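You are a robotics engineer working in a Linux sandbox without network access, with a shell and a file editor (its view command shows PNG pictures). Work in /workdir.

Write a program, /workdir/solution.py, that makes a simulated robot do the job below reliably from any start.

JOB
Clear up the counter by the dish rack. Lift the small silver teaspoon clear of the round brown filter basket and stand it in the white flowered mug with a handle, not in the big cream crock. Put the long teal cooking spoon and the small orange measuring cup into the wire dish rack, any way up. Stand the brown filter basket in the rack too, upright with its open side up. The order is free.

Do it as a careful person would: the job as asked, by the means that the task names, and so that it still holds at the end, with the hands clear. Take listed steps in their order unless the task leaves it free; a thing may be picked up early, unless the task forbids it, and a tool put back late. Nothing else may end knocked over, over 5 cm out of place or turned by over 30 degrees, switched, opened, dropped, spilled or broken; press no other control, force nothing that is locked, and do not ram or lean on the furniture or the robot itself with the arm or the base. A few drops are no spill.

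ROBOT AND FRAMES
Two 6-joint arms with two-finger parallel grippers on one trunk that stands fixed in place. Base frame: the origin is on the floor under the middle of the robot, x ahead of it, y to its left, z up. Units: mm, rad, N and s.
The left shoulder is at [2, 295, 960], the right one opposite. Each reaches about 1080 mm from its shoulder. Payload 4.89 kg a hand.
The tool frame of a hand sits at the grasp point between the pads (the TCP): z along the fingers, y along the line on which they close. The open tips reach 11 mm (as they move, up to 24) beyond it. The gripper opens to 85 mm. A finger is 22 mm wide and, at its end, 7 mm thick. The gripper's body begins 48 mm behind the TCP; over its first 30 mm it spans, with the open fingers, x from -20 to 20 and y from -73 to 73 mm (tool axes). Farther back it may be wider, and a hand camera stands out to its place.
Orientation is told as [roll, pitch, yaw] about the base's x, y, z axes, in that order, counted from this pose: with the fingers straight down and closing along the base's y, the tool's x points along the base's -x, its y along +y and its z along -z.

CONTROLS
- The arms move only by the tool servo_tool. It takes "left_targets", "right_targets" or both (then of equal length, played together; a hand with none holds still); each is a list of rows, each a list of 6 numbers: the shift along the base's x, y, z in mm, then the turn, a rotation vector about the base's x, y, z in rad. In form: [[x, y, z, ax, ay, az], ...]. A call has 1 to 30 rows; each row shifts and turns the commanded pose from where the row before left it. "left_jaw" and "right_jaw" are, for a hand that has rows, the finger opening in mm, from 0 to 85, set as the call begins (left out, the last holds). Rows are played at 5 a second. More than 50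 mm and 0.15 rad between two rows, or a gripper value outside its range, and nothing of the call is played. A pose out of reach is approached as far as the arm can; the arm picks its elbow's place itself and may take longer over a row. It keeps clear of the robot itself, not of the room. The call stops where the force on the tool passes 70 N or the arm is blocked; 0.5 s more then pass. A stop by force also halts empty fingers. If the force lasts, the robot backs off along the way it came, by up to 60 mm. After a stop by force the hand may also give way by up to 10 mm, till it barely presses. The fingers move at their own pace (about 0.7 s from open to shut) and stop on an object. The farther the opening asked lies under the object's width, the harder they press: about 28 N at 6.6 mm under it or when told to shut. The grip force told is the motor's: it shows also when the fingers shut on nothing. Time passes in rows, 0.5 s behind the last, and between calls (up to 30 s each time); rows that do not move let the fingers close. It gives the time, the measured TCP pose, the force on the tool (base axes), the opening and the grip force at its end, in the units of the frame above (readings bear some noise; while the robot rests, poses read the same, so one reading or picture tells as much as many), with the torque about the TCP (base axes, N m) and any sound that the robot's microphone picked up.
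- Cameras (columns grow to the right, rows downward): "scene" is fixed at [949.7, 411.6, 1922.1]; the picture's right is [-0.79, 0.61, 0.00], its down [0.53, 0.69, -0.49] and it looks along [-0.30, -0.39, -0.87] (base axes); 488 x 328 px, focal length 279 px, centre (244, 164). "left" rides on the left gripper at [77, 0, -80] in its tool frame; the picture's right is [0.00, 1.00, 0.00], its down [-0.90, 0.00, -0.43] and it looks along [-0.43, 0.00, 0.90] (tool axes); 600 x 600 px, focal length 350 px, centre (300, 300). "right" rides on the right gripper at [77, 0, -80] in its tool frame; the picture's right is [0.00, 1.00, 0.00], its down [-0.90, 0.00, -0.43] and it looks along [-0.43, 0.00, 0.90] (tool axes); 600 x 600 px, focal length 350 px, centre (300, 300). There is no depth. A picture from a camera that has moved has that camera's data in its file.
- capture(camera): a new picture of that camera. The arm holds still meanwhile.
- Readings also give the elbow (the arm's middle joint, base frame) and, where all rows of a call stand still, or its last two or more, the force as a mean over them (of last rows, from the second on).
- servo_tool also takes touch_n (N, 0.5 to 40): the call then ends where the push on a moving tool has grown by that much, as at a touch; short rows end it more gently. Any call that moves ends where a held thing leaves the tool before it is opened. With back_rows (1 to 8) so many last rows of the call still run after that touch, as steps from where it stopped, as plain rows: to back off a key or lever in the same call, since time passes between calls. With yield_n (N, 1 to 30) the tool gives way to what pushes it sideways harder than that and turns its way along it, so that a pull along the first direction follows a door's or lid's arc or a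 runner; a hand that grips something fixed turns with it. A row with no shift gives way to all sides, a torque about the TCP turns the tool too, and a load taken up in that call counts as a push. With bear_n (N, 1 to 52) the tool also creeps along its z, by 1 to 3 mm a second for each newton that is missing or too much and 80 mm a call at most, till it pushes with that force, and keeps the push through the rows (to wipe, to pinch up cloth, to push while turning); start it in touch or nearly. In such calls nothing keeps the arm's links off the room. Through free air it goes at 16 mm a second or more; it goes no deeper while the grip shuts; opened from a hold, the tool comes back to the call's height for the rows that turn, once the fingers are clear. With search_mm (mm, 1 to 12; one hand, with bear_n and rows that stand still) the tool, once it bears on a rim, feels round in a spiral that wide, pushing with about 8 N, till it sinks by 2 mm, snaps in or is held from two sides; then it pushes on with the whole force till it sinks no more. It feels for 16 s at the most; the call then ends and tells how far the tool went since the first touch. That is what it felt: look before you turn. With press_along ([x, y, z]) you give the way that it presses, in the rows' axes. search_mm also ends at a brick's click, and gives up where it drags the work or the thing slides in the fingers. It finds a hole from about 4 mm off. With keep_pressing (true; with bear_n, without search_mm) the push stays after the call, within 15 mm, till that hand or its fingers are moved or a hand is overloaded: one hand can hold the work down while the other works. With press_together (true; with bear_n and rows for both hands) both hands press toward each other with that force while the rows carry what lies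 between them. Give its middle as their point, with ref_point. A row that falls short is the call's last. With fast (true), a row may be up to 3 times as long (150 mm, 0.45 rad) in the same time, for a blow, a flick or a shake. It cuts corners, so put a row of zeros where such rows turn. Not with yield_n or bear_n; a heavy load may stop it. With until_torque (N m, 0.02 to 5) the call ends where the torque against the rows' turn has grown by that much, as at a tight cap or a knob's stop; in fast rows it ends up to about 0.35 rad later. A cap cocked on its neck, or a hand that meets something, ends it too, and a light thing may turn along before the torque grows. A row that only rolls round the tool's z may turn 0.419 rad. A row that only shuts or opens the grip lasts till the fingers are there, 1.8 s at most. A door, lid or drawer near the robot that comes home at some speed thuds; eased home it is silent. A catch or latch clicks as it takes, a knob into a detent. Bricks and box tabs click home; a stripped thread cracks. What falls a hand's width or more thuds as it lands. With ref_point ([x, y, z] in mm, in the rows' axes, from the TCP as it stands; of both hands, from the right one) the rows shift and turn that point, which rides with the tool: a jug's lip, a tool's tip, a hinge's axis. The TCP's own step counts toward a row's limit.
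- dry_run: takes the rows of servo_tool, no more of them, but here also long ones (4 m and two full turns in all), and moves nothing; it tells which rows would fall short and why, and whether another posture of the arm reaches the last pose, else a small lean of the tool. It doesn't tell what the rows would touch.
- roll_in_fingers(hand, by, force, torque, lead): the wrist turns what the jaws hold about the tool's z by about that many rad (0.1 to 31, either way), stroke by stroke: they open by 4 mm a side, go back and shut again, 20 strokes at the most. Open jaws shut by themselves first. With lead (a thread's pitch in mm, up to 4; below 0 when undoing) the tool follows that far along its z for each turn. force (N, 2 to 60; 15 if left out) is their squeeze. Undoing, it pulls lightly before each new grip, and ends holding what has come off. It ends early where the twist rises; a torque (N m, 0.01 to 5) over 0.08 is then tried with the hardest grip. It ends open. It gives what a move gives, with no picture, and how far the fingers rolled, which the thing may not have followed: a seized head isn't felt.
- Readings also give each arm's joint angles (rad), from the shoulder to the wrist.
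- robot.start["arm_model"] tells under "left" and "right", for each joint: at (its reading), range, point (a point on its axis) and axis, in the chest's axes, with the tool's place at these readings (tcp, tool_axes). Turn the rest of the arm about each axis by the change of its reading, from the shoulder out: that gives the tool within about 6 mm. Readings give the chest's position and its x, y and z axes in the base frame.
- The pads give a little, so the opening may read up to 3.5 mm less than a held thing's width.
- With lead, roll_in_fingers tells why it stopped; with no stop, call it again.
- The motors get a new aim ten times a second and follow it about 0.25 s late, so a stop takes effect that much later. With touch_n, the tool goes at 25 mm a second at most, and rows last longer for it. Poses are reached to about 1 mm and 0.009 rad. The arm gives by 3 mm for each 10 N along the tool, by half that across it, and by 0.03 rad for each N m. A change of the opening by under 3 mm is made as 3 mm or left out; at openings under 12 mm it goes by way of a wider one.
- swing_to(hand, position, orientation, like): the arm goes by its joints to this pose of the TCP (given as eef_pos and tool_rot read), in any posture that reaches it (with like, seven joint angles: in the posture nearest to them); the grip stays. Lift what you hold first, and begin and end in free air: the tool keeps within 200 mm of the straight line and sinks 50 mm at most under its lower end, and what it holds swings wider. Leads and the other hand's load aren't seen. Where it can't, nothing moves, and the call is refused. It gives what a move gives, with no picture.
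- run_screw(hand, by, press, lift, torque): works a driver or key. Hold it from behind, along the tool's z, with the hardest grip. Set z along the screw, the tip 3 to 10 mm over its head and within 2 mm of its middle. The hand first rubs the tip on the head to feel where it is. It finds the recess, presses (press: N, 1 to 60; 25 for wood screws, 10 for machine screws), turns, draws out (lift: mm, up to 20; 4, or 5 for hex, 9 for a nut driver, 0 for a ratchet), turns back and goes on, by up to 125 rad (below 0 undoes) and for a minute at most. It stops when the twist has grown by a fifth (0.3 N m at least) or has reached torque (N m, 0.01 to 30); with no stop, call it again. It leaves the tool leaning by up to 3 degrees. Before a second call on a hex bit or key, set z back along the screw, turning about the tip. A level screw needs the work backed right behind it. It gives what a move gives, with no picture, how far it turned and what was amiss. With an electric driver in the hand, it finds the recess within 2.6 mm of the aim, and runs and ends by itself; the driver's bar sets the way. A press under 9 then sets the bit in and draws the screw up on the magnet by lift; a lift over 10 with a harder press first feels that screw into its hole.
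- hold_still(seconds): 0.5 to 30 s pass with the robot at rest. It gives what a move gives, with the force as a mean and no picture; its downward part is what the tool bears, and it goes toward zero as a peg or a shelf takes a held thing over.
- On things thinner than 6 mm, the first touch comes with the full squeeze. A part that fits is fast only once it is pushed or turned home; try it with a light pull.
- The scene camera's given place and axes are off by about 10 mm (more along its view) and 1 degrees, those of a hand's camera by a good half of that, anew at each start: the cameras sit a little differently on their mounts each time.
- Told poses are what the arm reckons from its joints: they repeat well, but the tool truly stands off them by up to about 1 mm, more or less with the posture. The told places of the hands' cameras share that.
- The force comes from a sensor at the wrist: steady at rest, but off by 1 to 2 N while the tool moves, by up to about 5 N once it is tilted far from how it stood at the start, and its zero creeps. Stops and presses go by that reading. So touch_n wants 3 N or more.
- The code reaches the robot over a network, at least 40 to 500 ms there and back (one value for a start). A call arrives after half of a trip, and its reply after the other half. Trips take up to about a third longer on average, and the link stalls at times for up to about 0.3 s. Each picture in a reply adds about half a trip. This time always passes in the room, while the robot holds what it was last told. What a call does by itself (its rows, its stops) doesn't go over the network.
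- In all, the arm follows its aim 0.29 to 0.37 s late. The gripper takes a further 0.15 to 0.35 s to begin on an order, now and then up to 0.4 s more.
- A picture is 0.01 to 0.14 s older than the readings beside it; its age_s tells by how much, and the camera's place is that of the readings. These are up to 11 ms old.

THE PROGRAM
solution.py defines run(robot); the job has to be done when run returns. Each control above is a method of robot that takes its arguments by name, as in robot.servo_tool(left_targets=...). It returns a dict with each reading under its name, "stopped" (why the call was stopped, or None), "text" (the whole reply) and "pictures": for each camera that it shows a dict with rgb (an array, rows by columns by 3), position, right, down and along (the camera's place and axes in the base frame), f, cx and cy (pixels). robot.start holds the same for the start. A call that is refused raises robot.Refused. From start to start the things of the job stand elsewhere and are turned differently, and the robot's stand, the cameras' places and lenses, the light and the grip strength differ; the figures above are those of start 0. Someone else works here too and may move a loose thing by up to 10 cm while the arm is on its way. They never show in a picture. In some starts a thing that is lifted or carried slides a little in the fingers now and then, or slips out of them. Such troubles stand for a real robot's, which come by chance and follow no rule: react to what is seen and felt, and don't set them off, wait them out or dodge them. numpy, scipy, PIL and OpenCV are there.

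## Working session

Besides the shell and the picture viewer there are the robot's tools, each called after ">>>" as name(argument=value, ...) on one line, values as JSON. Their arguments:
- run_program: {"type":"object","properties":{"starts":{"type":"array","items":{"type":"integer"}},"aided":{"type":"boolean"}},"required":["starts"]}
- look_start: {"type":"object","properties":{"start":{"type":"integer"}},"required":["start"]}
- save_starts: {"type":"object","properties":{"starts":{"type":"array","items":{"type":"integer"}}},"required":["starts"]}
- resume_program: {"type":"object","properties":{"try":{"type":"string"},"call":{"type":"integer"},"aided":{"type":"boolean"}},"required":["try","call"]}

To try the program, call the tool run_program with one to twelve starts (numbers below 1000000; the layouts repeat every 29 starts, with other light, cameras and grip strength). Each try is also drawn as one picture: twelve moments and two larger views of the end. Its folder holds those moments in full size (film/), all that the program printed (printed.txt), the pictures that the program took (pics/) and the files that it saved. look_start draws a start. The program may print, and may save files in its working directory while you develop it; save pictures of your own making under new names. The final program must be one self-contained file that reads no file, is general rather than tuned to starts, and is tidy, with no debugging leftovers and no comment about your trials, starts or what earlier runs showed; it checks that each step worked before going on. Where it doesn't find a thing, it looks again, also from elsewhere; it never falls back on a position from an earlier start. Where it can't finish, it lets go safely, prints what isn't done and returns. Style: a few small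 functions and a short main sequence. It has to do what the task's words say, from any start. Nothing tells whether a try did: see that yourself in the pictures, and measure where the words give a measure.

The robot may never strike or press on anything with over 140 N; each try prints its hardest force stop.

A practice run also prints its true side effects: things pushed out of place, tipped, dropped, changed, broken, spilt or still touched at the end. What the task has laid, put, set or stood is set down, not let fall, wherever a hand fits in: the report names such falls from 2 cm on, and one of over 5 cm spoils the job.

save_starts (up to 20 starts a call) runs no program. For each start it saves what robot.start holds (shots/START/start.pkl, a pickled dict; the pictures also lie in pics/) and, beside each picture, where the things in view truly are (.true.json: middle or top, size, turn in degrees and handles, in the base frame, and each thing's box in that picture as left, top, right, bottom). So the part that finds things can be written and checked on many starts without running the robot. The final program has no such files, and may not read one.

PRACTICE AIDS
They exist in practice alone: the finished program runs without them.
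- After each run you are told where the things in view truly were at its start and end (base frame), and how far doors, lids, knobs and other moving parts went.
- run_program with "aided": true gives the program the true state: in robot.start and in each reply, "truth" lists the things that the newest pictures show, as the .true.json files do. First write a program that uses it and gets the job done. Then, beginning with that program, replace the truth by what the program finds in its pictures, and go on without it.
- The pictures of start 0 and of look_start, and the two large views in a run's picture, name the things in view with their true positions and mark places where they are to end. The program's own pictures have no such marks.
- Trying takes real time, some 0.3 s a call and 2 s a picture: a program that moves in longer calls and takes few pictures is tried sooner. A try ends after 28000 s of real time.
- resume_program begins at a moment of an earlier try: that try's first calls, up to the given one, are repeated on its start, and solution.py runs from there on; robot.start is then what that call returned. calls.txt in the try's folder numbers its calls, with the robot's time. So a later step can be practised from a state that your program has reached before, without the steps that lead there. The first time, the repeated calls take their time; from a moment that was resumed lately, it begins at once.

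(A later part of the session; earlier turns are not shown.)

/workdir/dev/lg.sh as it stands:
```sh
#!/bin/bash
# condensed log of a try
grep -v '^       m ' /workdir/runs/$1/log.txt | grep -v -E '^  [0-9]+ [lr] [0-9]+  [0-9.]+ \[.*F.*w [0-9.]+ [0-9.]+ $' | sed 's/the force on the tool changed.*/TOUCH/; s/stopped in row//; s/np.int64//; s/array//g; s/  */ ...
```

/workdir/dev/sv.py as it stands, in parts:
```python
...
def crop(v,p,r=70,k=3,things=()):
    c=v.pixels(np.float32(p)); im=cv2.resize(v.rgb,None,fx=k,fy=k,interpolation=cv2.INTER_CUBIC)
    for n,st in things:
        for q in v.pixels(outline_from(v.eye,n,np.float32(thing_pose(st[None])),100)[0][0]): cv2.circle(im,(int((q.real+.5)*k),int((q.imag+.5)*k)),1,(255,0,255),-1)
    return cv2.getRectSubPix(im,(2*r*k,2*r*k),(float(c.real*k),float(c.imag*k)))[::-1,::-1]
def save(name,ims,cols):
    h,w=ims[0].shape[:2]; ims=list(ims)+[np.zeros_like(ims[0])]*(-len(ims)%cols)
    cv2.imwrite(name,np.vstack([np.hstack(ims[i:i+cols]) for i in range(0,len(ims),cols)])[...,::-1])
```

>>> run_program(starts=[277,278,279,280,281,282,283,284])

```text
start 277: the program ran to its end; ended at 635 s after 203 calls; force stops 0; side effects: none; picture: runs/042_start277/film.png
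truly, at the start (base frame, mm): teaspoon middle [810.0, -191.0, 969.0], turned 180.0 degrees; mug middle [645.0, -423.0, 948.0], turned -26.0 degrees; cooking spoon middle [645.0, 47.0, 911.0], turned -177.0 degrees; dish rack top [855.0, 85.0, 911.0], turned 180.0 degrees; coffee filter basket middle [810.0, -190.0, 933.0], turned 180.0 degrees; quarter cup measure middle [601.0, -222.0, 918.0], turned 85.0 degrees
truly, at the end (base frame, mm): teaspoon middle [645.0, -411.0, 966.0], turned 114.0 degrees; mug middle [645.0, -423.0, 948.0], turned -26.0 degrees; cooking spoon middle [845.0, 154.0, 919.0], turned -84.0 degrees; dish rack top [855.0, 85.0, 911.0], turned 180.0 degrees; coffee filter basket middle [778.0, 27.0, 945.0], turned 157.0 degrees; quarter cup measure middle [864.0, 75.0, 930.0], turned 130.0 degrees; glass cupboard left door middle [838.0, -376.0, 1459.0], turned to 0.0 degrees (shut 0.0, open 95.0)
truly, parts that move: glass cupboard left door turns from 0 (shut) to 95 (open) degrees: 0 at the start, 0 to 0 on the way, 0 at the end
cooking spoon: it slipped out of the fingers
done

start 278: the program ran to its end; ended at 633 s after 208 calls; force stops 0; side effects: none; picture: runs/042_start278/film.png
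truly, at the start (base frame, mm): teaspoon middle [860.0, -192.0, 969.0], turned 180.0 degrees; mug middle [697.0, -456.0, 948.0], turned 128.0 degrees; cooking spoon middle [695.0, 47.0, 911.0], turned -177.0 degrees; dish rack top [905.0, 85.0, 911.0], turned 180.0 degrees; coffee filter basket middle [860.0, -190.0, 933.0], turned 180.0 degrees; quarter cup measure middle [696.0, -187.0, 918.0], turned 170.0 degrees
truly, at the end (base frame, mm): teaspoon middle [723.0, -474.0, 966.0], turned 55.0 degrees; mug middle [697.0, -456.0, 948.0], turned 128.0 degrees; cooking spoon middle [893.0, 148.0, 919.0], turned -83.0 degrees; dish rack top [905.0, 85.0, 911.0], turned 180.0 degrees; coffee filter basket middle [822.0, 26.0, 945.0], turned -177.0 degrees; quarter cup measure middle [912.0, 72.0, 930.0], turned -117.0 degrees
truly, parts that move: glass cupboard left door turns from 0 (shut) to 95 (open) degrees: 0 at the start, 0 to 0 on the way, 0 at the end
done

start 279: the program ran to its end; ended at 735 s after 223 calls; force stops 0; side effects: none; picture: runs/042_start279/film.png
truly, at the start (base frame, mm): teaspoon middle [810.0, -141.0, 969.0], turned 180.0 degrees; mug middle [772.0, -423.0, 948.0], turned -31.0 degrees; cooking spoon middle [645.0, 97.0, 911.0], turned -177.0 degrees; dish rack top [855.0, 135.0, 911.0], turned 180.0 degrees; coffee filter basket middle [810.0, -140.0, 933.0], turned 180.0 degrees; quarter cup measure middle [695.0, -124.0, 918.0], turned -52.0 degrees
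truly, at the end (base frame, mm): teaspoon middle [771.0, -413.0, 964.0], turned 96.0 degrees; mug middle [772.0, -423.0, 948.0], turned -31.0 degrees; cooking spoon middle [838.0, 208.0, 919.0], turned -86.0 degrees; dish rack top [855.0, 135.0, 911.0], turned -180.0 degrees; coffee filter basket middle [775.0, 76.0, 945.0], turned 148.0 degrees; quarter cup measure middle [867.0, 123.0, 930.0], turned -33.0 degrees; glass cupboard left door middle [838.0, -326.0, 1459.0], turned to 0.0 degrees (shut 0.0, open 95.0); peppercorns jar middle [615.0, -620.0, 943.0], turned -150.0 degrees
truly, parts that move: glass cupboard left door turns from 0 (shut) to 95 (open) degrees: 0 at the start, 0 to 0 on the way, 0 at the end
measuring cup: it is no longer where it was
cooking spoon: it slipped out of the fingers
done

start 280: the program ran to its end; ended at 796 s after 244 calls; force stops 0; side effects: none; picture: runs/042_start280/film.png
truly, at the start (base frame, mm): teaspoon middle [910.0, -142.0, 969.0], turned 180.0 degrees; mug middle [821.0, -362.0, 948.0], turned 139.0 degrees; cooking spoon middle [745.0, 97.0, 911.0], turned -177.0 degrees; dish rack top [955.0, 135.0, 911.0], turned 180.0 degrees; coffee filter basket middle [910.0, -140.0, 933.0], turned 180.0 degrees; quarter cup measure middle [698.0, -309.0, 918.0], turned -28.0 degrees
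truly, at the end (base frame, mm): teaspoon middle [847.0, -376.0, 966.0], turned 162.0 degrees; mug middle [821.0, -362.0, 948.0], turned 139.0 degrees; cooking spoon middle [943.0, 200.0, 919.0], turned -83.0 degrees; dish rack top [955.0, 135.0, 911.0], turned 180.0 degrees; coffee filter basket middle [882.0, 76.0, 945.0], turned 154.0 degrees; quarter cup measure middle [955.0, 121.0, 930.0], turned -17.0 degrees
truly, parts that move: glass cupboard left door turns from 0 (shut) to 95 (open) degrees: 0 at the start, 0 to 0 on the way, 0 at the end; towel drawer slides from 0 (shut) to 402 (open) mm: -0 at the start, -0 to -0 on the way, -0 at the end
teaspoon: there is no room to set it down
done

start 281: the program ran to its end; ended at 629 s after 208 calls; force stops 0; side effects: none; picture: runs/042_start281/film.png
truly, at the start (base frame, mm): teaspoon middle [860.0, -92.0, 969.0], turned 180.0 degrees; mug middle [728.0, -336.0, 948.0], turned 18.0 degrees; cooking spoon middle [695.0, 147.0, 911.0], turned -177.0 degrees; dish rack top [905.0, 185.0, 911.0], turned 180.0 degrees; coffee filter basket middle [860.0, -90.0, 933.0], turned 180.0 degrees; quarter cup measure middle [717.0, -116.0, 918.0], turned 146.0 degrees
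truly, at the end (base frame, mm): teaspoon middle [721.0, -334.0, 963.0], turned 119.0 degrees; mug middle [728.0, -336.0, 948.0], turned 18.0 degrees; cooking spoon middle [893.0, 251.0, 919.0], turned -83.0 degrees; dish rack top [905.0, 185.0, 911.0], turned 180.0 degrees; coffee filter basket middle [832.0, 128.0, 945.0], turned 170.0 degrees; quarter cup measure middle [908.0, 173.0, 930.0], turned 175.0 degrees; peppercorns jar middle [665.0, -570.0, 943.0], turned -150.0 degrees
truly, parts that move: glass cupboard left door turns from 0 (shut) to 95 (open) degrees: 0 at the start, 0 to 0 on the way, 0 at the end
done

start 282: the program ran to its end; ended at 626 s after 208 calls; force stops 0; side effects: none; picture: runs/042_start282/film.png
truly, at the start (base frame, mm): teaspoon middle [860.0, -192.0, 969.0], turned 180.0 degrees; mug middle [785.0, -376.0, 948.0], turned 2.0 degrees; cooking spoon middle [695.0, 47.0, 911.0], turned -177.0 degrees; dish rack top [905.0, 85.0, 911.0], turned 180.0 degrees; coffee filter basket middle [860.0, -190.0, 933.0], turned 180.0 degrees; quarter cup measure middle [668.0, -242.0, 918.0], turned 117.0 degrees
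truly, at the end (base frame, mm): teaspoon middle [781.0, -380.0, 966.0], turned 113.0 degrees; mug middle [785.0, -376.0, 948.0], turned 2.0 degrees; cooking spoon middle [891.0, 151.0, 919.0], turned -82.0 degrees; coffee filter basket middle [826.0, 24.0, 945.0], turned 146.0 degrees; quarter cup measure middle [903.0, 67.0, 930.0], turned 129.0 degrees
truly, parts that move: glass cupboard left door turns from 0 (shut) to 95 (open) degrees: 0 at the start, 0 to 0 on the way, 0 at the end
done

start 283: the program ran to its end; ended at 619 s after 208 calls; force stops 0; side effects: none; picture: runs/042_start283/film.png
truly, at the start (base frame, mm): teaspoon middle [810.0, -141.0, 969.0], turned 180.0 degrees; mug middle [644.0, -426.0, 948.0], turned 87.0 degrees; cooking spoon middle [645.0, 97.0, 911.0], turned -177.0 degrees; dish rack top [855.0, 135.0, 911.0], turned 180.0 degrees; coffee filter basket middle [810.0, -140.0, 933.0], turned 180.0 degrees; quarter cup measure middle [600.0, -174.0, 918.0], turned 155.0 degrees
truly, at the end (base frame, mm): teaspoon middle [656.0, -448.0, 965.0], turned 54.0 degrees; mug middle [644.0, -426.0, 948.0], turned 87.0 degrees; cooking spoon middle [840.0, 201.0, 919.0], turned -83.0 degrees; dish rack top [855.0, 135.0, 911.0], turned -180.0 degrees; coffee filter basket middle [775.0, 75.0, 945.0], turned 152.0 degrees; quarter cup measure middle [863.0, 123.0, 930.0], turned -176.0 degrees; glass cupboard left door middle [838.0, -326.0, 1459.0], turned to 0.0 degrees (shut 0.0, open 95.0); peppercorns jar middle [615.0, -620.0, 943.0], turned -150.0 degrees
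truly, parts that move: glass cupboard left door turns from 0 (shut) to 95 (open) degrees: 0 at the start, 0 to 0 on the way, 0 at the end; towel drawer slides from 0 (shut) to 402 (open) mm: -0 at the start, -0 to -0 on the way, -0 at the end
done

start 284: the program ran to its end; ended at 635 s after 208 calls; force stops 0; side effects: none; picture: runs/042_start284/film.png
truly, at the start (base frame, mm): teaspoon middle [860.0, -92.0, 969.0], turned 180.0 degrees; mug middle [787.0, -337.0, 948.0], turned 52.0 degrees; cooking spoon middle [695.0, 147.0, 911.0], turned -177.0 degrees; dish rack top [905.0, 185.0, 911.0], turned 180.0 degrees; coffee filter basket middle [860.0, -90.0, 933.0], turned 180.0 degrees; quarter cup measure middle [704.0, -127.0, 918.0], turned -78.0 degrees
truly, at the end (base frame, mm): teaspoon middle [792.0, -348.0, 965.0], turned 103.0 degrees; mug middle [787.0, -337.0, 948.0], turned 52.0 degrees; cooking spoon middle [893.0, 256.0, 919.0], turned -85.0 degrees; dish rack top [905.0, 185.0, 911.0], turned 180.0 degrees; coffee filter basket middle [829.0, 126.0, 945.0], turned 156.0 degrees; quarter cup measure middle [908.0, 174.0, 930.0], turned -48.0 degrees; peppercorns jar middle [665.0, -570.0, 943.0], turned -150.0 degrees
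truly, parts that move: glass cupboard left door turns from 0 (shut) to 95 (open) degrees: 0 at the start, 0 to 0 on the way, 0 at the end
done
```

```bash
cd /workdir && ls runs/042_start277 && head -c 1500 runs/042_start277/calls.txt && echo ... && grep -n -i "left the tool\|stopped\|thud\|sound" runs/042_start277/calls.txt | head -20; cat dev/brief.sh
```

```text
calls.txt
film
film.png
pics
printed.txt
solution.py
1 1.9 s servo_tool
2 2.1 s capture
3 5.1 s servo_tool
4 5.3 s capture
5 10.2 s servo_tool
6 10.4 s capture
7 13.5 s servo_tool
8 13.7 s capture
9 15.6 s servo_tool
10 15.8 s capture
11 17.4 s servo_tool
12 17.6 s capture
13 22.1 s servo_tool
14 25.9 s servo_tool
15 26.1 s capture
16 29.2 s servo_tool
17 29.4 s capture
18 34.2 s servo_tool
19 34.5 s capture
20 37.5 s servo_tool
21 37.7 s capture
22 39.6 s servo_tool
23 39.8 s capture
24 41.6 s servo_tool
25 41.8 s capture
26 45.8 s servo_tool
27 48.6 s servo_tool
28 48.8 s capture
29 50.9 s servo_tool
30 51.1 s capture
31 53.3 s servo_tool
32 53.6 s capture
33 57.2 s servo_tool
34 59.8 s servo_tool
35 60.0 s capture
36 62.3 s servo_tool
37 62.5 s capture
38 64.8 s servo_tool
39 65.0 s capture
40 68.0 s servo_tool
41 99.6 s servo_tool
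42 102.3 s servo_tool
43 106.8 s servo_tool
44 107.0 s capture
45 112.8 s servo_tool
46 113.9 s servo_tool
47 116.3 s servo_tool
48 119.5 s servo_tool
49 127.4 s servo_tool
50 132.3 s servo_tool
51 138.0 s servo_tool
52 139.8 s servo_tool
53 142.5 s servo_tool
54 147.2 s servo_tool
55 150.0 s servo_tool
56 150.2 s capture
57 152.3 s servo_tool
58 152.5 s capture
59 154.8 s servo_tool
60 155.0 s capture
61 158.4 s servo_tool
62 161.0 s servo_tool
63 161.2 s capture
64 163.4 s servo_tool
65 163.7 s capture
66 165.9 s servo_tool
67 166.2 s capture
68 169.2 s servo_tool
69 201.3 s servo_tool
70 205.3 s servo_tool
71 210.7 s servo_tool
72 211.0 s capture
73 215.9 s servo_tool
74 217.1 s servo_tool
75 2...
#!/bin/bash
for r in "$@"; do echo "== $r"; /workdir/dev/lg.sh $(basename $r) | grep -E "TROUBLE|check_hold|left the|heard|set_down False|put_back|12 views" | sed -E "s/np.float64//; s/ true .*tilt/ tilt/; s/[()']//g" | cut -c1-150; /workdir/dev/lg.sh $(basename $r) | grep -E "^ teaspoon" | tail -2 | cut -c1-110; done
```

View /workdir/runs/042_start277/film.png

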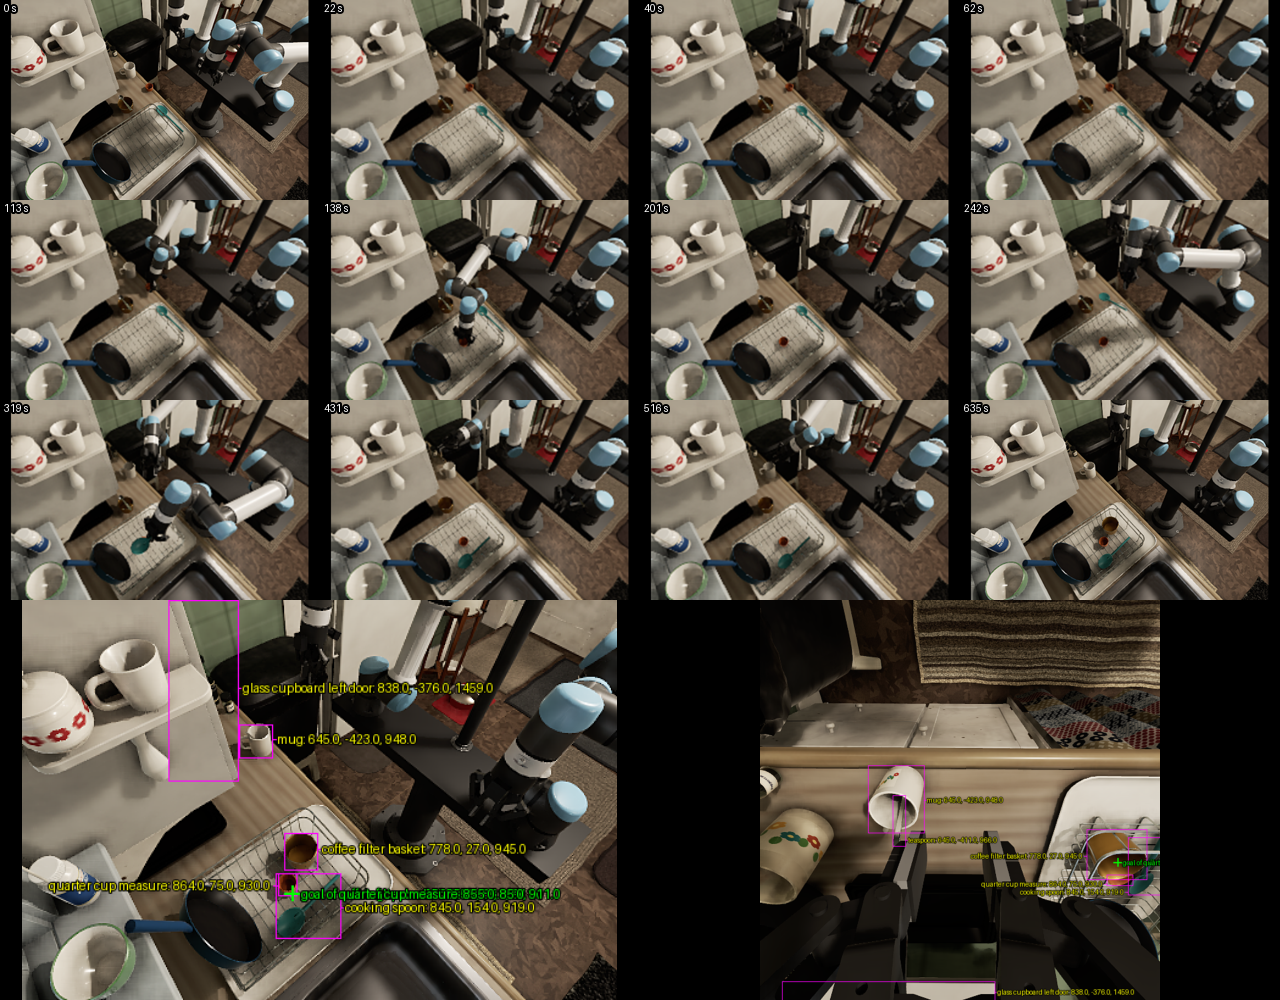

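```bash
cd /workdir && for s in 277 279 278; do echo "== $s"; awk '{printf "%s:%s%s ", $1,$2,($4=="capture"?"c":"")}' runs/042_start$s/calls.txt | tr ' ' '\n' | sed -n 68,135p | tr '\n' ' '; echo; done; ls runs/042_start277/film runs/042_start277/pics | head -40; cat dev/resume.py; cat dev/build.sh
```

```text
== 277
68:169.2 69:201.3 70:205.3 71:210.7 72:211.0c 73:215.9 74:217.1 75:218.6 76:220.5 77:227.2 78:229.3 79:233.7 80:236.4 81:236.6c 82:238.8 83:239.1c 84:241.3 85:241.6c 86:245.2 87:247.7 88:248.0c 89:250.2 90:250.5c 91:252.7 92:252.9c 93:256.0 94:287.7 95:292.1 96:297.0 97:297.3c 98:303.0 99:304.2 100:305.7 101:310.2 102:315.6 103:318.8 104:319.0c 105:321.5 106:321.7c 107:326.0 108:335.2 109:339.5 110:341.2 111:344.9 112:348.7 113:351.8 114:354.5 115:354.8c 116:356.8 117:357.1c 118:359.3 119:359.5c 120:363.2 121:365.7 122:365.9c 123:368.4 124:368.6c 125:370.8 126:371.1c 127:374.1 128:404.0 129:408.3 130:411.4 131:411.6c 132:417.1 133:418.3 134:419.8 135:423.7 
== 279
68:199.4 69:207.2 70:212.1 71:218.1 72:219.9 73:222.8 74:227.9 75:230.7 76:231.1c 77:233.3 78:233.7c 79:236.1 80:236.4c 81:239.8 82:242.4 83:242.8c 84:245.2 85:245.7c 86:248.1 87:248.5c 88:251.5 89:283.7 90:287.8 91:293.5 92:293.8c 93:298.9 94:300.1 95:301.9 96:304.1 97:309.9 98:312.2 99:316.4 100:319.3 101:319.7c 102:322.8 103:323.2c 104:325.6 105:325.9c 106:330.2 107:332.9 108:333.3c 109:335.9 110:336.2c 111:338.6 112:339.0c 113:342.0 114:373.7 115:377.7 116:382.6 117:383.0c 118:388.8 119:390.0 120:391.8 121:396.5 122:402.5 123:405.9 124:406.3c 125:409.0 126:409.4c 127:413.9 128:422.8 129:427.1 130:428.8 131:432.5 132:436.3 133:439.6 134:442.5 135:442.9c 
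== 278
68:166.8 69:198.8 70:202.6 71:208.0 72:208.2c 73:213.1 74:214.1 75:215.7 76:217.6 77:223.0 78:224.2 79:230.9 80:232.7 81:234.1 82:236.0 83:238.1 84:242.4 85:245.4 86:245.6c 87:247.4 88:247.6c 89:249.6 90:249.8c 91:253.3 92:256.0 93:256.1c 94:258.4 95:258.5c 96:260.6 97:260.7c 98:263.8 99:294.8 100:299.1 101:303.9 102:304.0c 103:309.6 104:310.6 105:311.9 106:316.5 107:322.2 108:325.3 109:325.4c 110:327.7 111:327.9c 112:332.1 113:341.2 114:345.2 115:346.6 116:349.9 117:353.9 118:357.1 119:360.0 120:360.2c 121:362.0 122:362.2c 123:364.2 124:364.4c 125:367.9 126:370.6 127:370.8c 128:372.8 129:373.0c 130:375.2 131:375.3c 132:378.4 133:409.4 134:413.3 135:416.4 
runs/042_start277/film:
00_0s.png
01_22s.png
02_40s.png
03_62s.png
04_113s.png
05_138s.png
06_201s.png
07_242s.png
08_319s.png
09_431s.png
10_516s.png
11_635s.png

runs/042_start277/pics:
000_left.json
000_left.png
000_right.json
000_right.png
000_scene.json
000_scene.png
002_left.json
002_left.png
005_left.json
005_left.png
008_left.json
008_left.png
010_left.json
010_left.png
013_left.json
013_left.png
015_left.json
015_left.png
019_right.json
019_right.png
022_right.json
022_right.png
025_right.json
025_right.png
027_right.json

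def run(robot):
    global JOB
    JOB = ONLY
    p = _Proxy(robot)
    p.start = {**robot.start, "pictures": {s: robot.capture(camera=s)["pictures"][s] for s in ("left", "right")}}
    _run(p)
#!/bin/bash
cd /workdir; cat dev/main.py dev/tail.py "$@" > solution.py
```

```bash
cd /workdir && ls runs/042_start277/pics | grep png | tr '\n' ' '; echo; ls runs/042_start279/pics | grep png | tr '\n' ' '; cat dev/tail.py | head -120
```

```text
000_left.png 000_right.png 000_scene.png 002_left.png 005_left.png 008_left.png 010_left.png 013_left.png 015_left.png 019_right.png 022_right.png 025_right.png 027_right.png 030_right.png 032_right.png 036_left.png 039_left.png 041_left.png 045_right.png 048_right.png 050_right.png 058_right.png 075_left.png 077_left.png 079_left.png 083_right.png 086_right.png 088_right.png 094_left.png 105_left.png 107_left.png 109_left.png 113_right.png 115_right.png 117_right.png 124_left.png 132_right.png 135_right.png 145_left.png 147_left.png 150_left.png 153_right.png 155_right.png 157_right.png 163_right.png 171_left.png 173_left.png 183_left.png 185_left.png 187_left.png 191_right.png 193_right.png 195_right.png 199_right.png 201_right.png 203_right.png 208_right.png 222_left.png 224_left.png 226_left.png 229_right.png 231_right.png 233_right.png 237_right.png 239_right.png 241_right.png 
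000_left.png 000_right.png 000_scene.png 002_left.png 005_left.png 008_left.png 010_left.png 013_left.png 015_left.png 019_right.png 022_right.png 025_right.png 027_right.png 030_right.png 032_right.png 036_left.png 039_left.png 041_left.png 045_right.png 048_right.png 050_right.png 058_right.png 063_left.png 065_left.png 068_left.png 071_right.png 074_right.png 076_right.png 082_right.png 098_left.png 100_left.png 102_left.png 105_right.png 108_right.png 110_right.png 116_left.png 127_left.png 129_left.png 131_left.png 134_right.png 137_right.png 139_right.png 145_left.png 153_right.png 155_right.png 165_left.png 168_left.png 170_left.png 173_right.png 175_right.png 177_right.png 183_right.png 191_left.png 193_left.png 203_left.png 205_left.png 207_left.png 210_right.png 212_right.png 214_right.png 218_right.png 220_right.png 223_right.png 228_right.png 241_left.png 243_left.png 246_left.png 249_right.png 251_right.png 253_right.png 257_right.png 259_right.png 261_right.png 

# ================= development wrapper (not part of the final program)
import time, pickle, traceback
np.set_printoptions(precision=1, suppress=True, linewidth=200)
_LOG = open("log.txt", "w")
_TRUTH = {}
_TN = {"cooking spoon": SPOON, "quarter cup measure": CUP, "teaspoon": TEASPOON, "coffee filter basket": BASKET, "mug": MUG}
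def log(*a): print(*a, file=_LOG, flush=True)
class _Proxy:
    def __init__(s, r): s.r = r; s.start = r.start; s.Refused = r.Refused; s.n = 0; s.hook = None
    def capture(s, **k):
        s.n += 1; l = s.r.capture(**k)
        for t in l.get("truth", []):
            if t["name"] in _TN: _TRUTH[_TN[t["name"]]] = t
        return l
    def servo_tool(s, **k):
        s.n += 1
        l = s.r.servo_tool(**k); h = "left" if "left_targets" in k else "right"
        p = shift(l[h + "_eef_pos"]); p[:3, :3] = Rotation.from_euler("xyz", l[h + "_tool_rot"]).as_matrix()
        log(" ", s.n, h[0], len(k[h + "_targets"]), {a: b for a, b in k.items() if "targets" not in a} or "", l["clock"], tool_state(p @ turn(Y, 180.0)),
            "F", l[h + "_contact_force"], "w", l[h + "_width"], l[h + "_gripper_force"], (l["stopped"] or "")[:70], *[x for x in l["text"].split("\n") if "heard" in x])
        if s.hook: l = s.hook(s, h, k, l) or l
        return l
def _wrap(name, show):
    f = globals()[name]
    def g(*a, **k):
        t = time.process_time()
        try: r = f(*a, **k)
        except Trouble as e:
            log(name, "TROUBLE", e); raise
        log(name, show(r, *a, **k), "t", round(time.process_time() - t, 1)); return r
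    globals()[name] = g
_SURVEYS = []
def _pack(views): return [(v.eye, v.axes, v.focal, v.centre, cv2.imencode(".png", v.rgb)[1].tobytes()) for v in views]
def _save(kind, sc, views):
    _SURVEYS.append(kind); pickle.dump((dict(sc), _pack(views), dict(_TRUTH)), open(f"{kind}{len(_SURVEYS):02d}.pkl", "wb"))
def _true(n):
    t = _TRUTH.get(n); return f" true {t['centre']} yaw {t.get('yaw')} tilt {t.get('tilt')}" if t else ""
def _show_survey(r, *a):
    sc, views = r, _VIEWS[-6:]; _save("survey", sc, views)
    out = f"#{len(_SURVEYS)} {len(views)} views" + "".join(f"\n     {n} {q} {_match(n, thing_pose(q[None]), views)[0]:.2f}{_true(n)}" for n, q in sc.items())
    _TRUTH.clear(); return out
_VIEWS = []
_init = View.__init__
def _new(s, p, m):
    _init(s, p, m); _VIEWS.append(s); del _VIEWS[:-6]
View.__init__ = _new
def _keep(name, kind, count, scene):
    f = globals()[name]
    def g(*a):
        try: return f(*a)
        finally: _save(kind, scene(*a), _VIEWS[-count:]); log("saved", kind, len(_SURVEYS))
    globals()[name] = g
_keep("look_closely", "close", 1, lambda h, n, st: {n: st})
_keep("check_hold", "overmug", 2, lambda m, o, sc, g: {**sc, "hand": m.hand.pose, "grasp": g, "name": m.name, "grip": tuple(m.grip)})
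_wrap("survey", _show_survey)
_wrap("fit_mount", lambda r, *a: r)
_wrap("find_rack", lambda r, *a: r)
_wrap("plan_grasp", lambda r, m, sc: (m.hand.side, m.name, m.goal.final, m.grip.jaw, np.round(r[1]), tool_state(thing_pose(sc[m.name]) @ r[0])))
_wrap("plan_place", lambda r, *a: tool_state(r))
_wrap("look_closely", lambda r, h, n, *a: (r, _true(n)))
_wrap("pick_up", lambda r, m, sc, g: (r - g)[:3, 3])
_wrap("check_hold", lambda r, h, o, sc, g: ("swing", np.degrees(Rotation.from_matrix((np.linalg.inv(g) @ r)[:3, :3]).as_rotvec()[1]).round(), _true(h.name), np.linalg.inv(r)[:3, 3], np.linalg.inv(g)[:3, 3], carry(np.linalg.inv(h.hand.pose), np.array([_TRUTH.get(h.name, {}).get("centre", [0, 0, 0])]))[0]))
_wrap("set_down", lambda r, *a, **k: r)
_wrap("put_back", lambda r, *a, **k: "")
_match = match
def match(name, poses, views, blur=1.0, count=120):
    r = _match(name, poses, views, blur, count)
    if len(poses) == 1 and blur == 1.0: log("       m", name, len(views), poses[0, :3, 3], poses[0, :3, 2].round(2).tolist(), round(float(r[0]), 2))
    return r
_run = run
_HOOK = None
def run(robot):
    p = _Proxy(robot); p.hook = _HOOK; _run(p)
```

```bash
cd /workdir && python - <<'E'
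from PIL import Image
fs=["runs/042_start277/pics/%s.png"%n for n in ("094_left","107_left","109_left")]+["runs/042_start279/pics/%s.png"%n for n in ("116_left","129_left","131_left")]
im=Image.new("RGB",(1800,800))
for i,f in enumerate(fs): im.paste(Image.open(f).crop((0,0,600,400)),(600*(i%3),400*(i//3)))
im.resize((1500,667)).save("/tmp/a.png")
E
```

```text
(no output)
```

View /tmp/a.png

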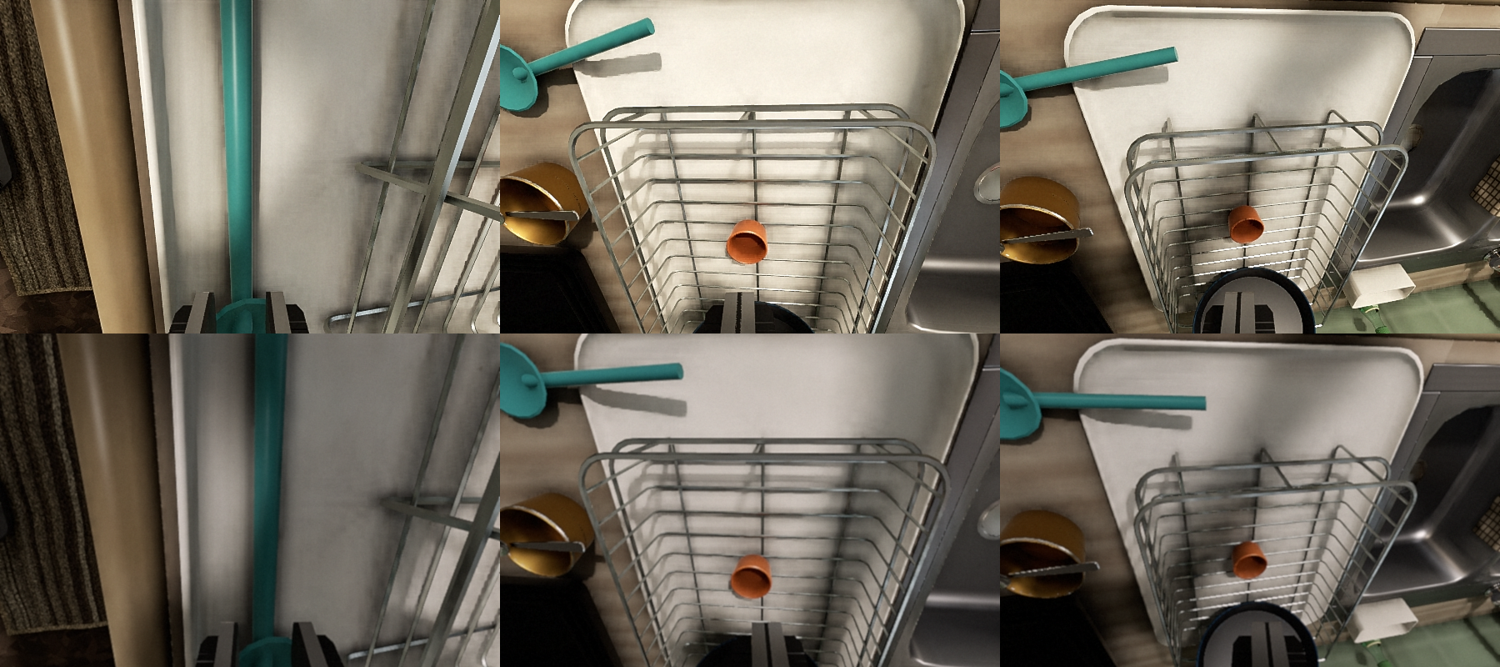

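```bash
cd /workdir && dev/build.sh && cat dev/lg.sh
```

```text
#!/bin/bash
# condensed log of a try
grep -v '^       m ' /workdir/runs/$1/log.txt | grep -v -E '^  [0-9]+ [lr] [0-9]+  [0-9.]+ \[.*F.*w [0-9.]+ [0-9.]+ $' | sed 's/the force on the tool changed.*/TOUCH/; s/stopped in row//; s/np.int64//; s/array//g; s/  */ /g' | cut -c1-170
```

>>> run_program(starts=[277,279,280], aided=true)

```text
start 277: the program ran to its end; ended at 1002 s after 305 calls; force stops 0; side effects: cooking spoon was let fall 3 cm into its place; picture: runs/043_start277/film.png
truly, at the start (base frame, mm): teaspoon middle [810.0, -191.0, 969.0], turned 180.0 degrees; mug middle [645.0, -423.0, 948.0], turned -26.0 degrees; cooking spoon middle [645.0, 47.0, 911.0], turned -177.0 degrees; dish rack top [855.0, 85.0, 911.0], turned 180.0 degrees; coffee filter basket middle [810.0, -190.0, 933.0], turned 180.0 degrees; quarter cup measure middle [601.0, -222.0, 918.0], turned 85.0 degrees
truly, at the end (base frame, mm): teaspoon middle [644.0, -412.0, 966.0], turned 111.0 degrees; mug middle [645.0, -423.0, 948.0], turned -26.0 degrees; cooking spoon middle [676.0, -77.0, 929.0], turned -180.0 degrees; dish rack top [856.0, 84.0, 911.0], turned -180.0 degrees; coffee filter basket middle [781.0, 22.0, 945.0], turned 145.0 degrees; quarter cup measure middle [864.0, 70.0, 930.0], turned 126.0 degrees; glass cupboard left door middle [838.0, -376.0, 1459.0], turned to 0.0 degrees (shut 0.0, open 95.0)
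truly, parts that move: glass cupboard left door turns from 0 (shut) to 95 (open) degrees: 0 at the start, 0 to 0 on the way, 0 at the end
cooking spoon: it slipped out of the fingers
cooking spoon: it slipped out of the fingers
cooking spoon: no hand can get at it
cooking spoon: no hand can get at it
cooking spoon: no hand can get at it
cooking spoon: no hand can get at it
cooking spoon: no hand can get at it
cooking spoon: no hand can get at it
not done: cooking spoon

start 279: the program ran to its end; ended at 755 s after 235 calls; force stops 0; side effects: none; picture: runs/043_start279/film.png
truly, at the start (base frame, mm): teaspoon middle [810.0, -141.0, 969.0], turned 180.0 degrees; mug middle [772.0, -423.0, 948.0], turned -31.0 degrees; cooking spoon middle [645.0, 97.0, 911.0], turned -177.0 degrees; dish rack top [855.0, 135.0, 911.0], turned 180.0 degrees; coffee filter basket middle [810.0, -140.0, 933.0], turned 180.0 degrees; quarter cup measure middle [695.0, -124.0, 918.0], turned -52.0 degrees
truly, at the end (base frame, mm): teaspoon middle [770.0, -411.0, 964.0], turned 97.0 degrees; mug middle [772.0, -423.0, 948.0], turned -31.0 degrees; cooking spoon middle [843.0, 200.0, 919.0], turned -83.0 degrees; dish rack top [855.0, 135.0, 911.0], turned 180.0 degrees; coffee filter basket middle [779.0, 76.0, 945.0], turned 148.0 degrees; quarter cup measure middle [863.0, 125.0, 930.0], turned -39.0 degrees; glass cupboard left door middle [838.0, -326.0, 1459.0], turned to 0.0 degrees (shut 0.0, open 95.0); peppercorns jar middle [615.0, -620.0, 943.0], turned -150.0 degrees
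truly, parts that move: glass cupboard left door turns from 0 (shut) to 95 (open) degrees: 0 at the start, 0 to 0 on the way, 0 at the end
filter basket: it is no longer where it was
done

start 280: the program ran to its end; ended at 659 s after 208 calls; force stops 0; side effects: none; picture: runs/043_start280/film.png
truly, at the start (base frame, mm): teaspoon middle [910.0, -142.0, 969.0], turned 180.0 degrees; mug middle [821.0, -362.0, 948.0], turned 139.0 degrees; cooking spoon middle [745.0, 97.0, 911.0], turned -177.0 degrees; dish rack top [955.0, 135.0, 911.0], turned 180.0 degrees; coffee filter basket middle [910.0, -140.0, 933.0], turned 180.0 degrees; quarter cup measure middle [698.0, -309.0, 918.0], turned -28.0 degrees
truly, at the end (base frame, mm): teaspoon middle [853.0, -370.0, 969.0], turned 158.0 degrees; mug middle [821.0, -362.0, 948.0], turned 139.0 degrees; cooking spoon middle [940.0, 208.0, 919.0], turned -85.0 degrees; dish rack top [955.0, 135.0, 911.0], turned 180.0 degrees; coffee filter basket middle [879.0, 74.0, 945.0], turned 153.0 degrees; quarter cup measure middle [957.0, 126.0, 930.0], turned 34.0 degrees
truly, parts that move: glass cupboard left door turns from 0 (shut) to 95 (open) degrees: 0 at the start, 0 to 0 on the way, 0 at the end; towel drawer slides from 0 (shut) to 402 (open) mm: -0 at the start, -0 to -0 on the way, -0 at the end
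done
```

```bash
cd /workdir && cp dev/main.py solution.py && grep -v '^       m ' runs/043_start277/log.txt | sed 's/the force on the tool changed.*/TOUCH/; s/stopped in row//; s/np.int64//; s/np.float64//; s/array//g; s/  */ /g' | awk '/^survey #2/{p=1} p' | head -110 | cut -c1-200
```

```text
(no output)
```

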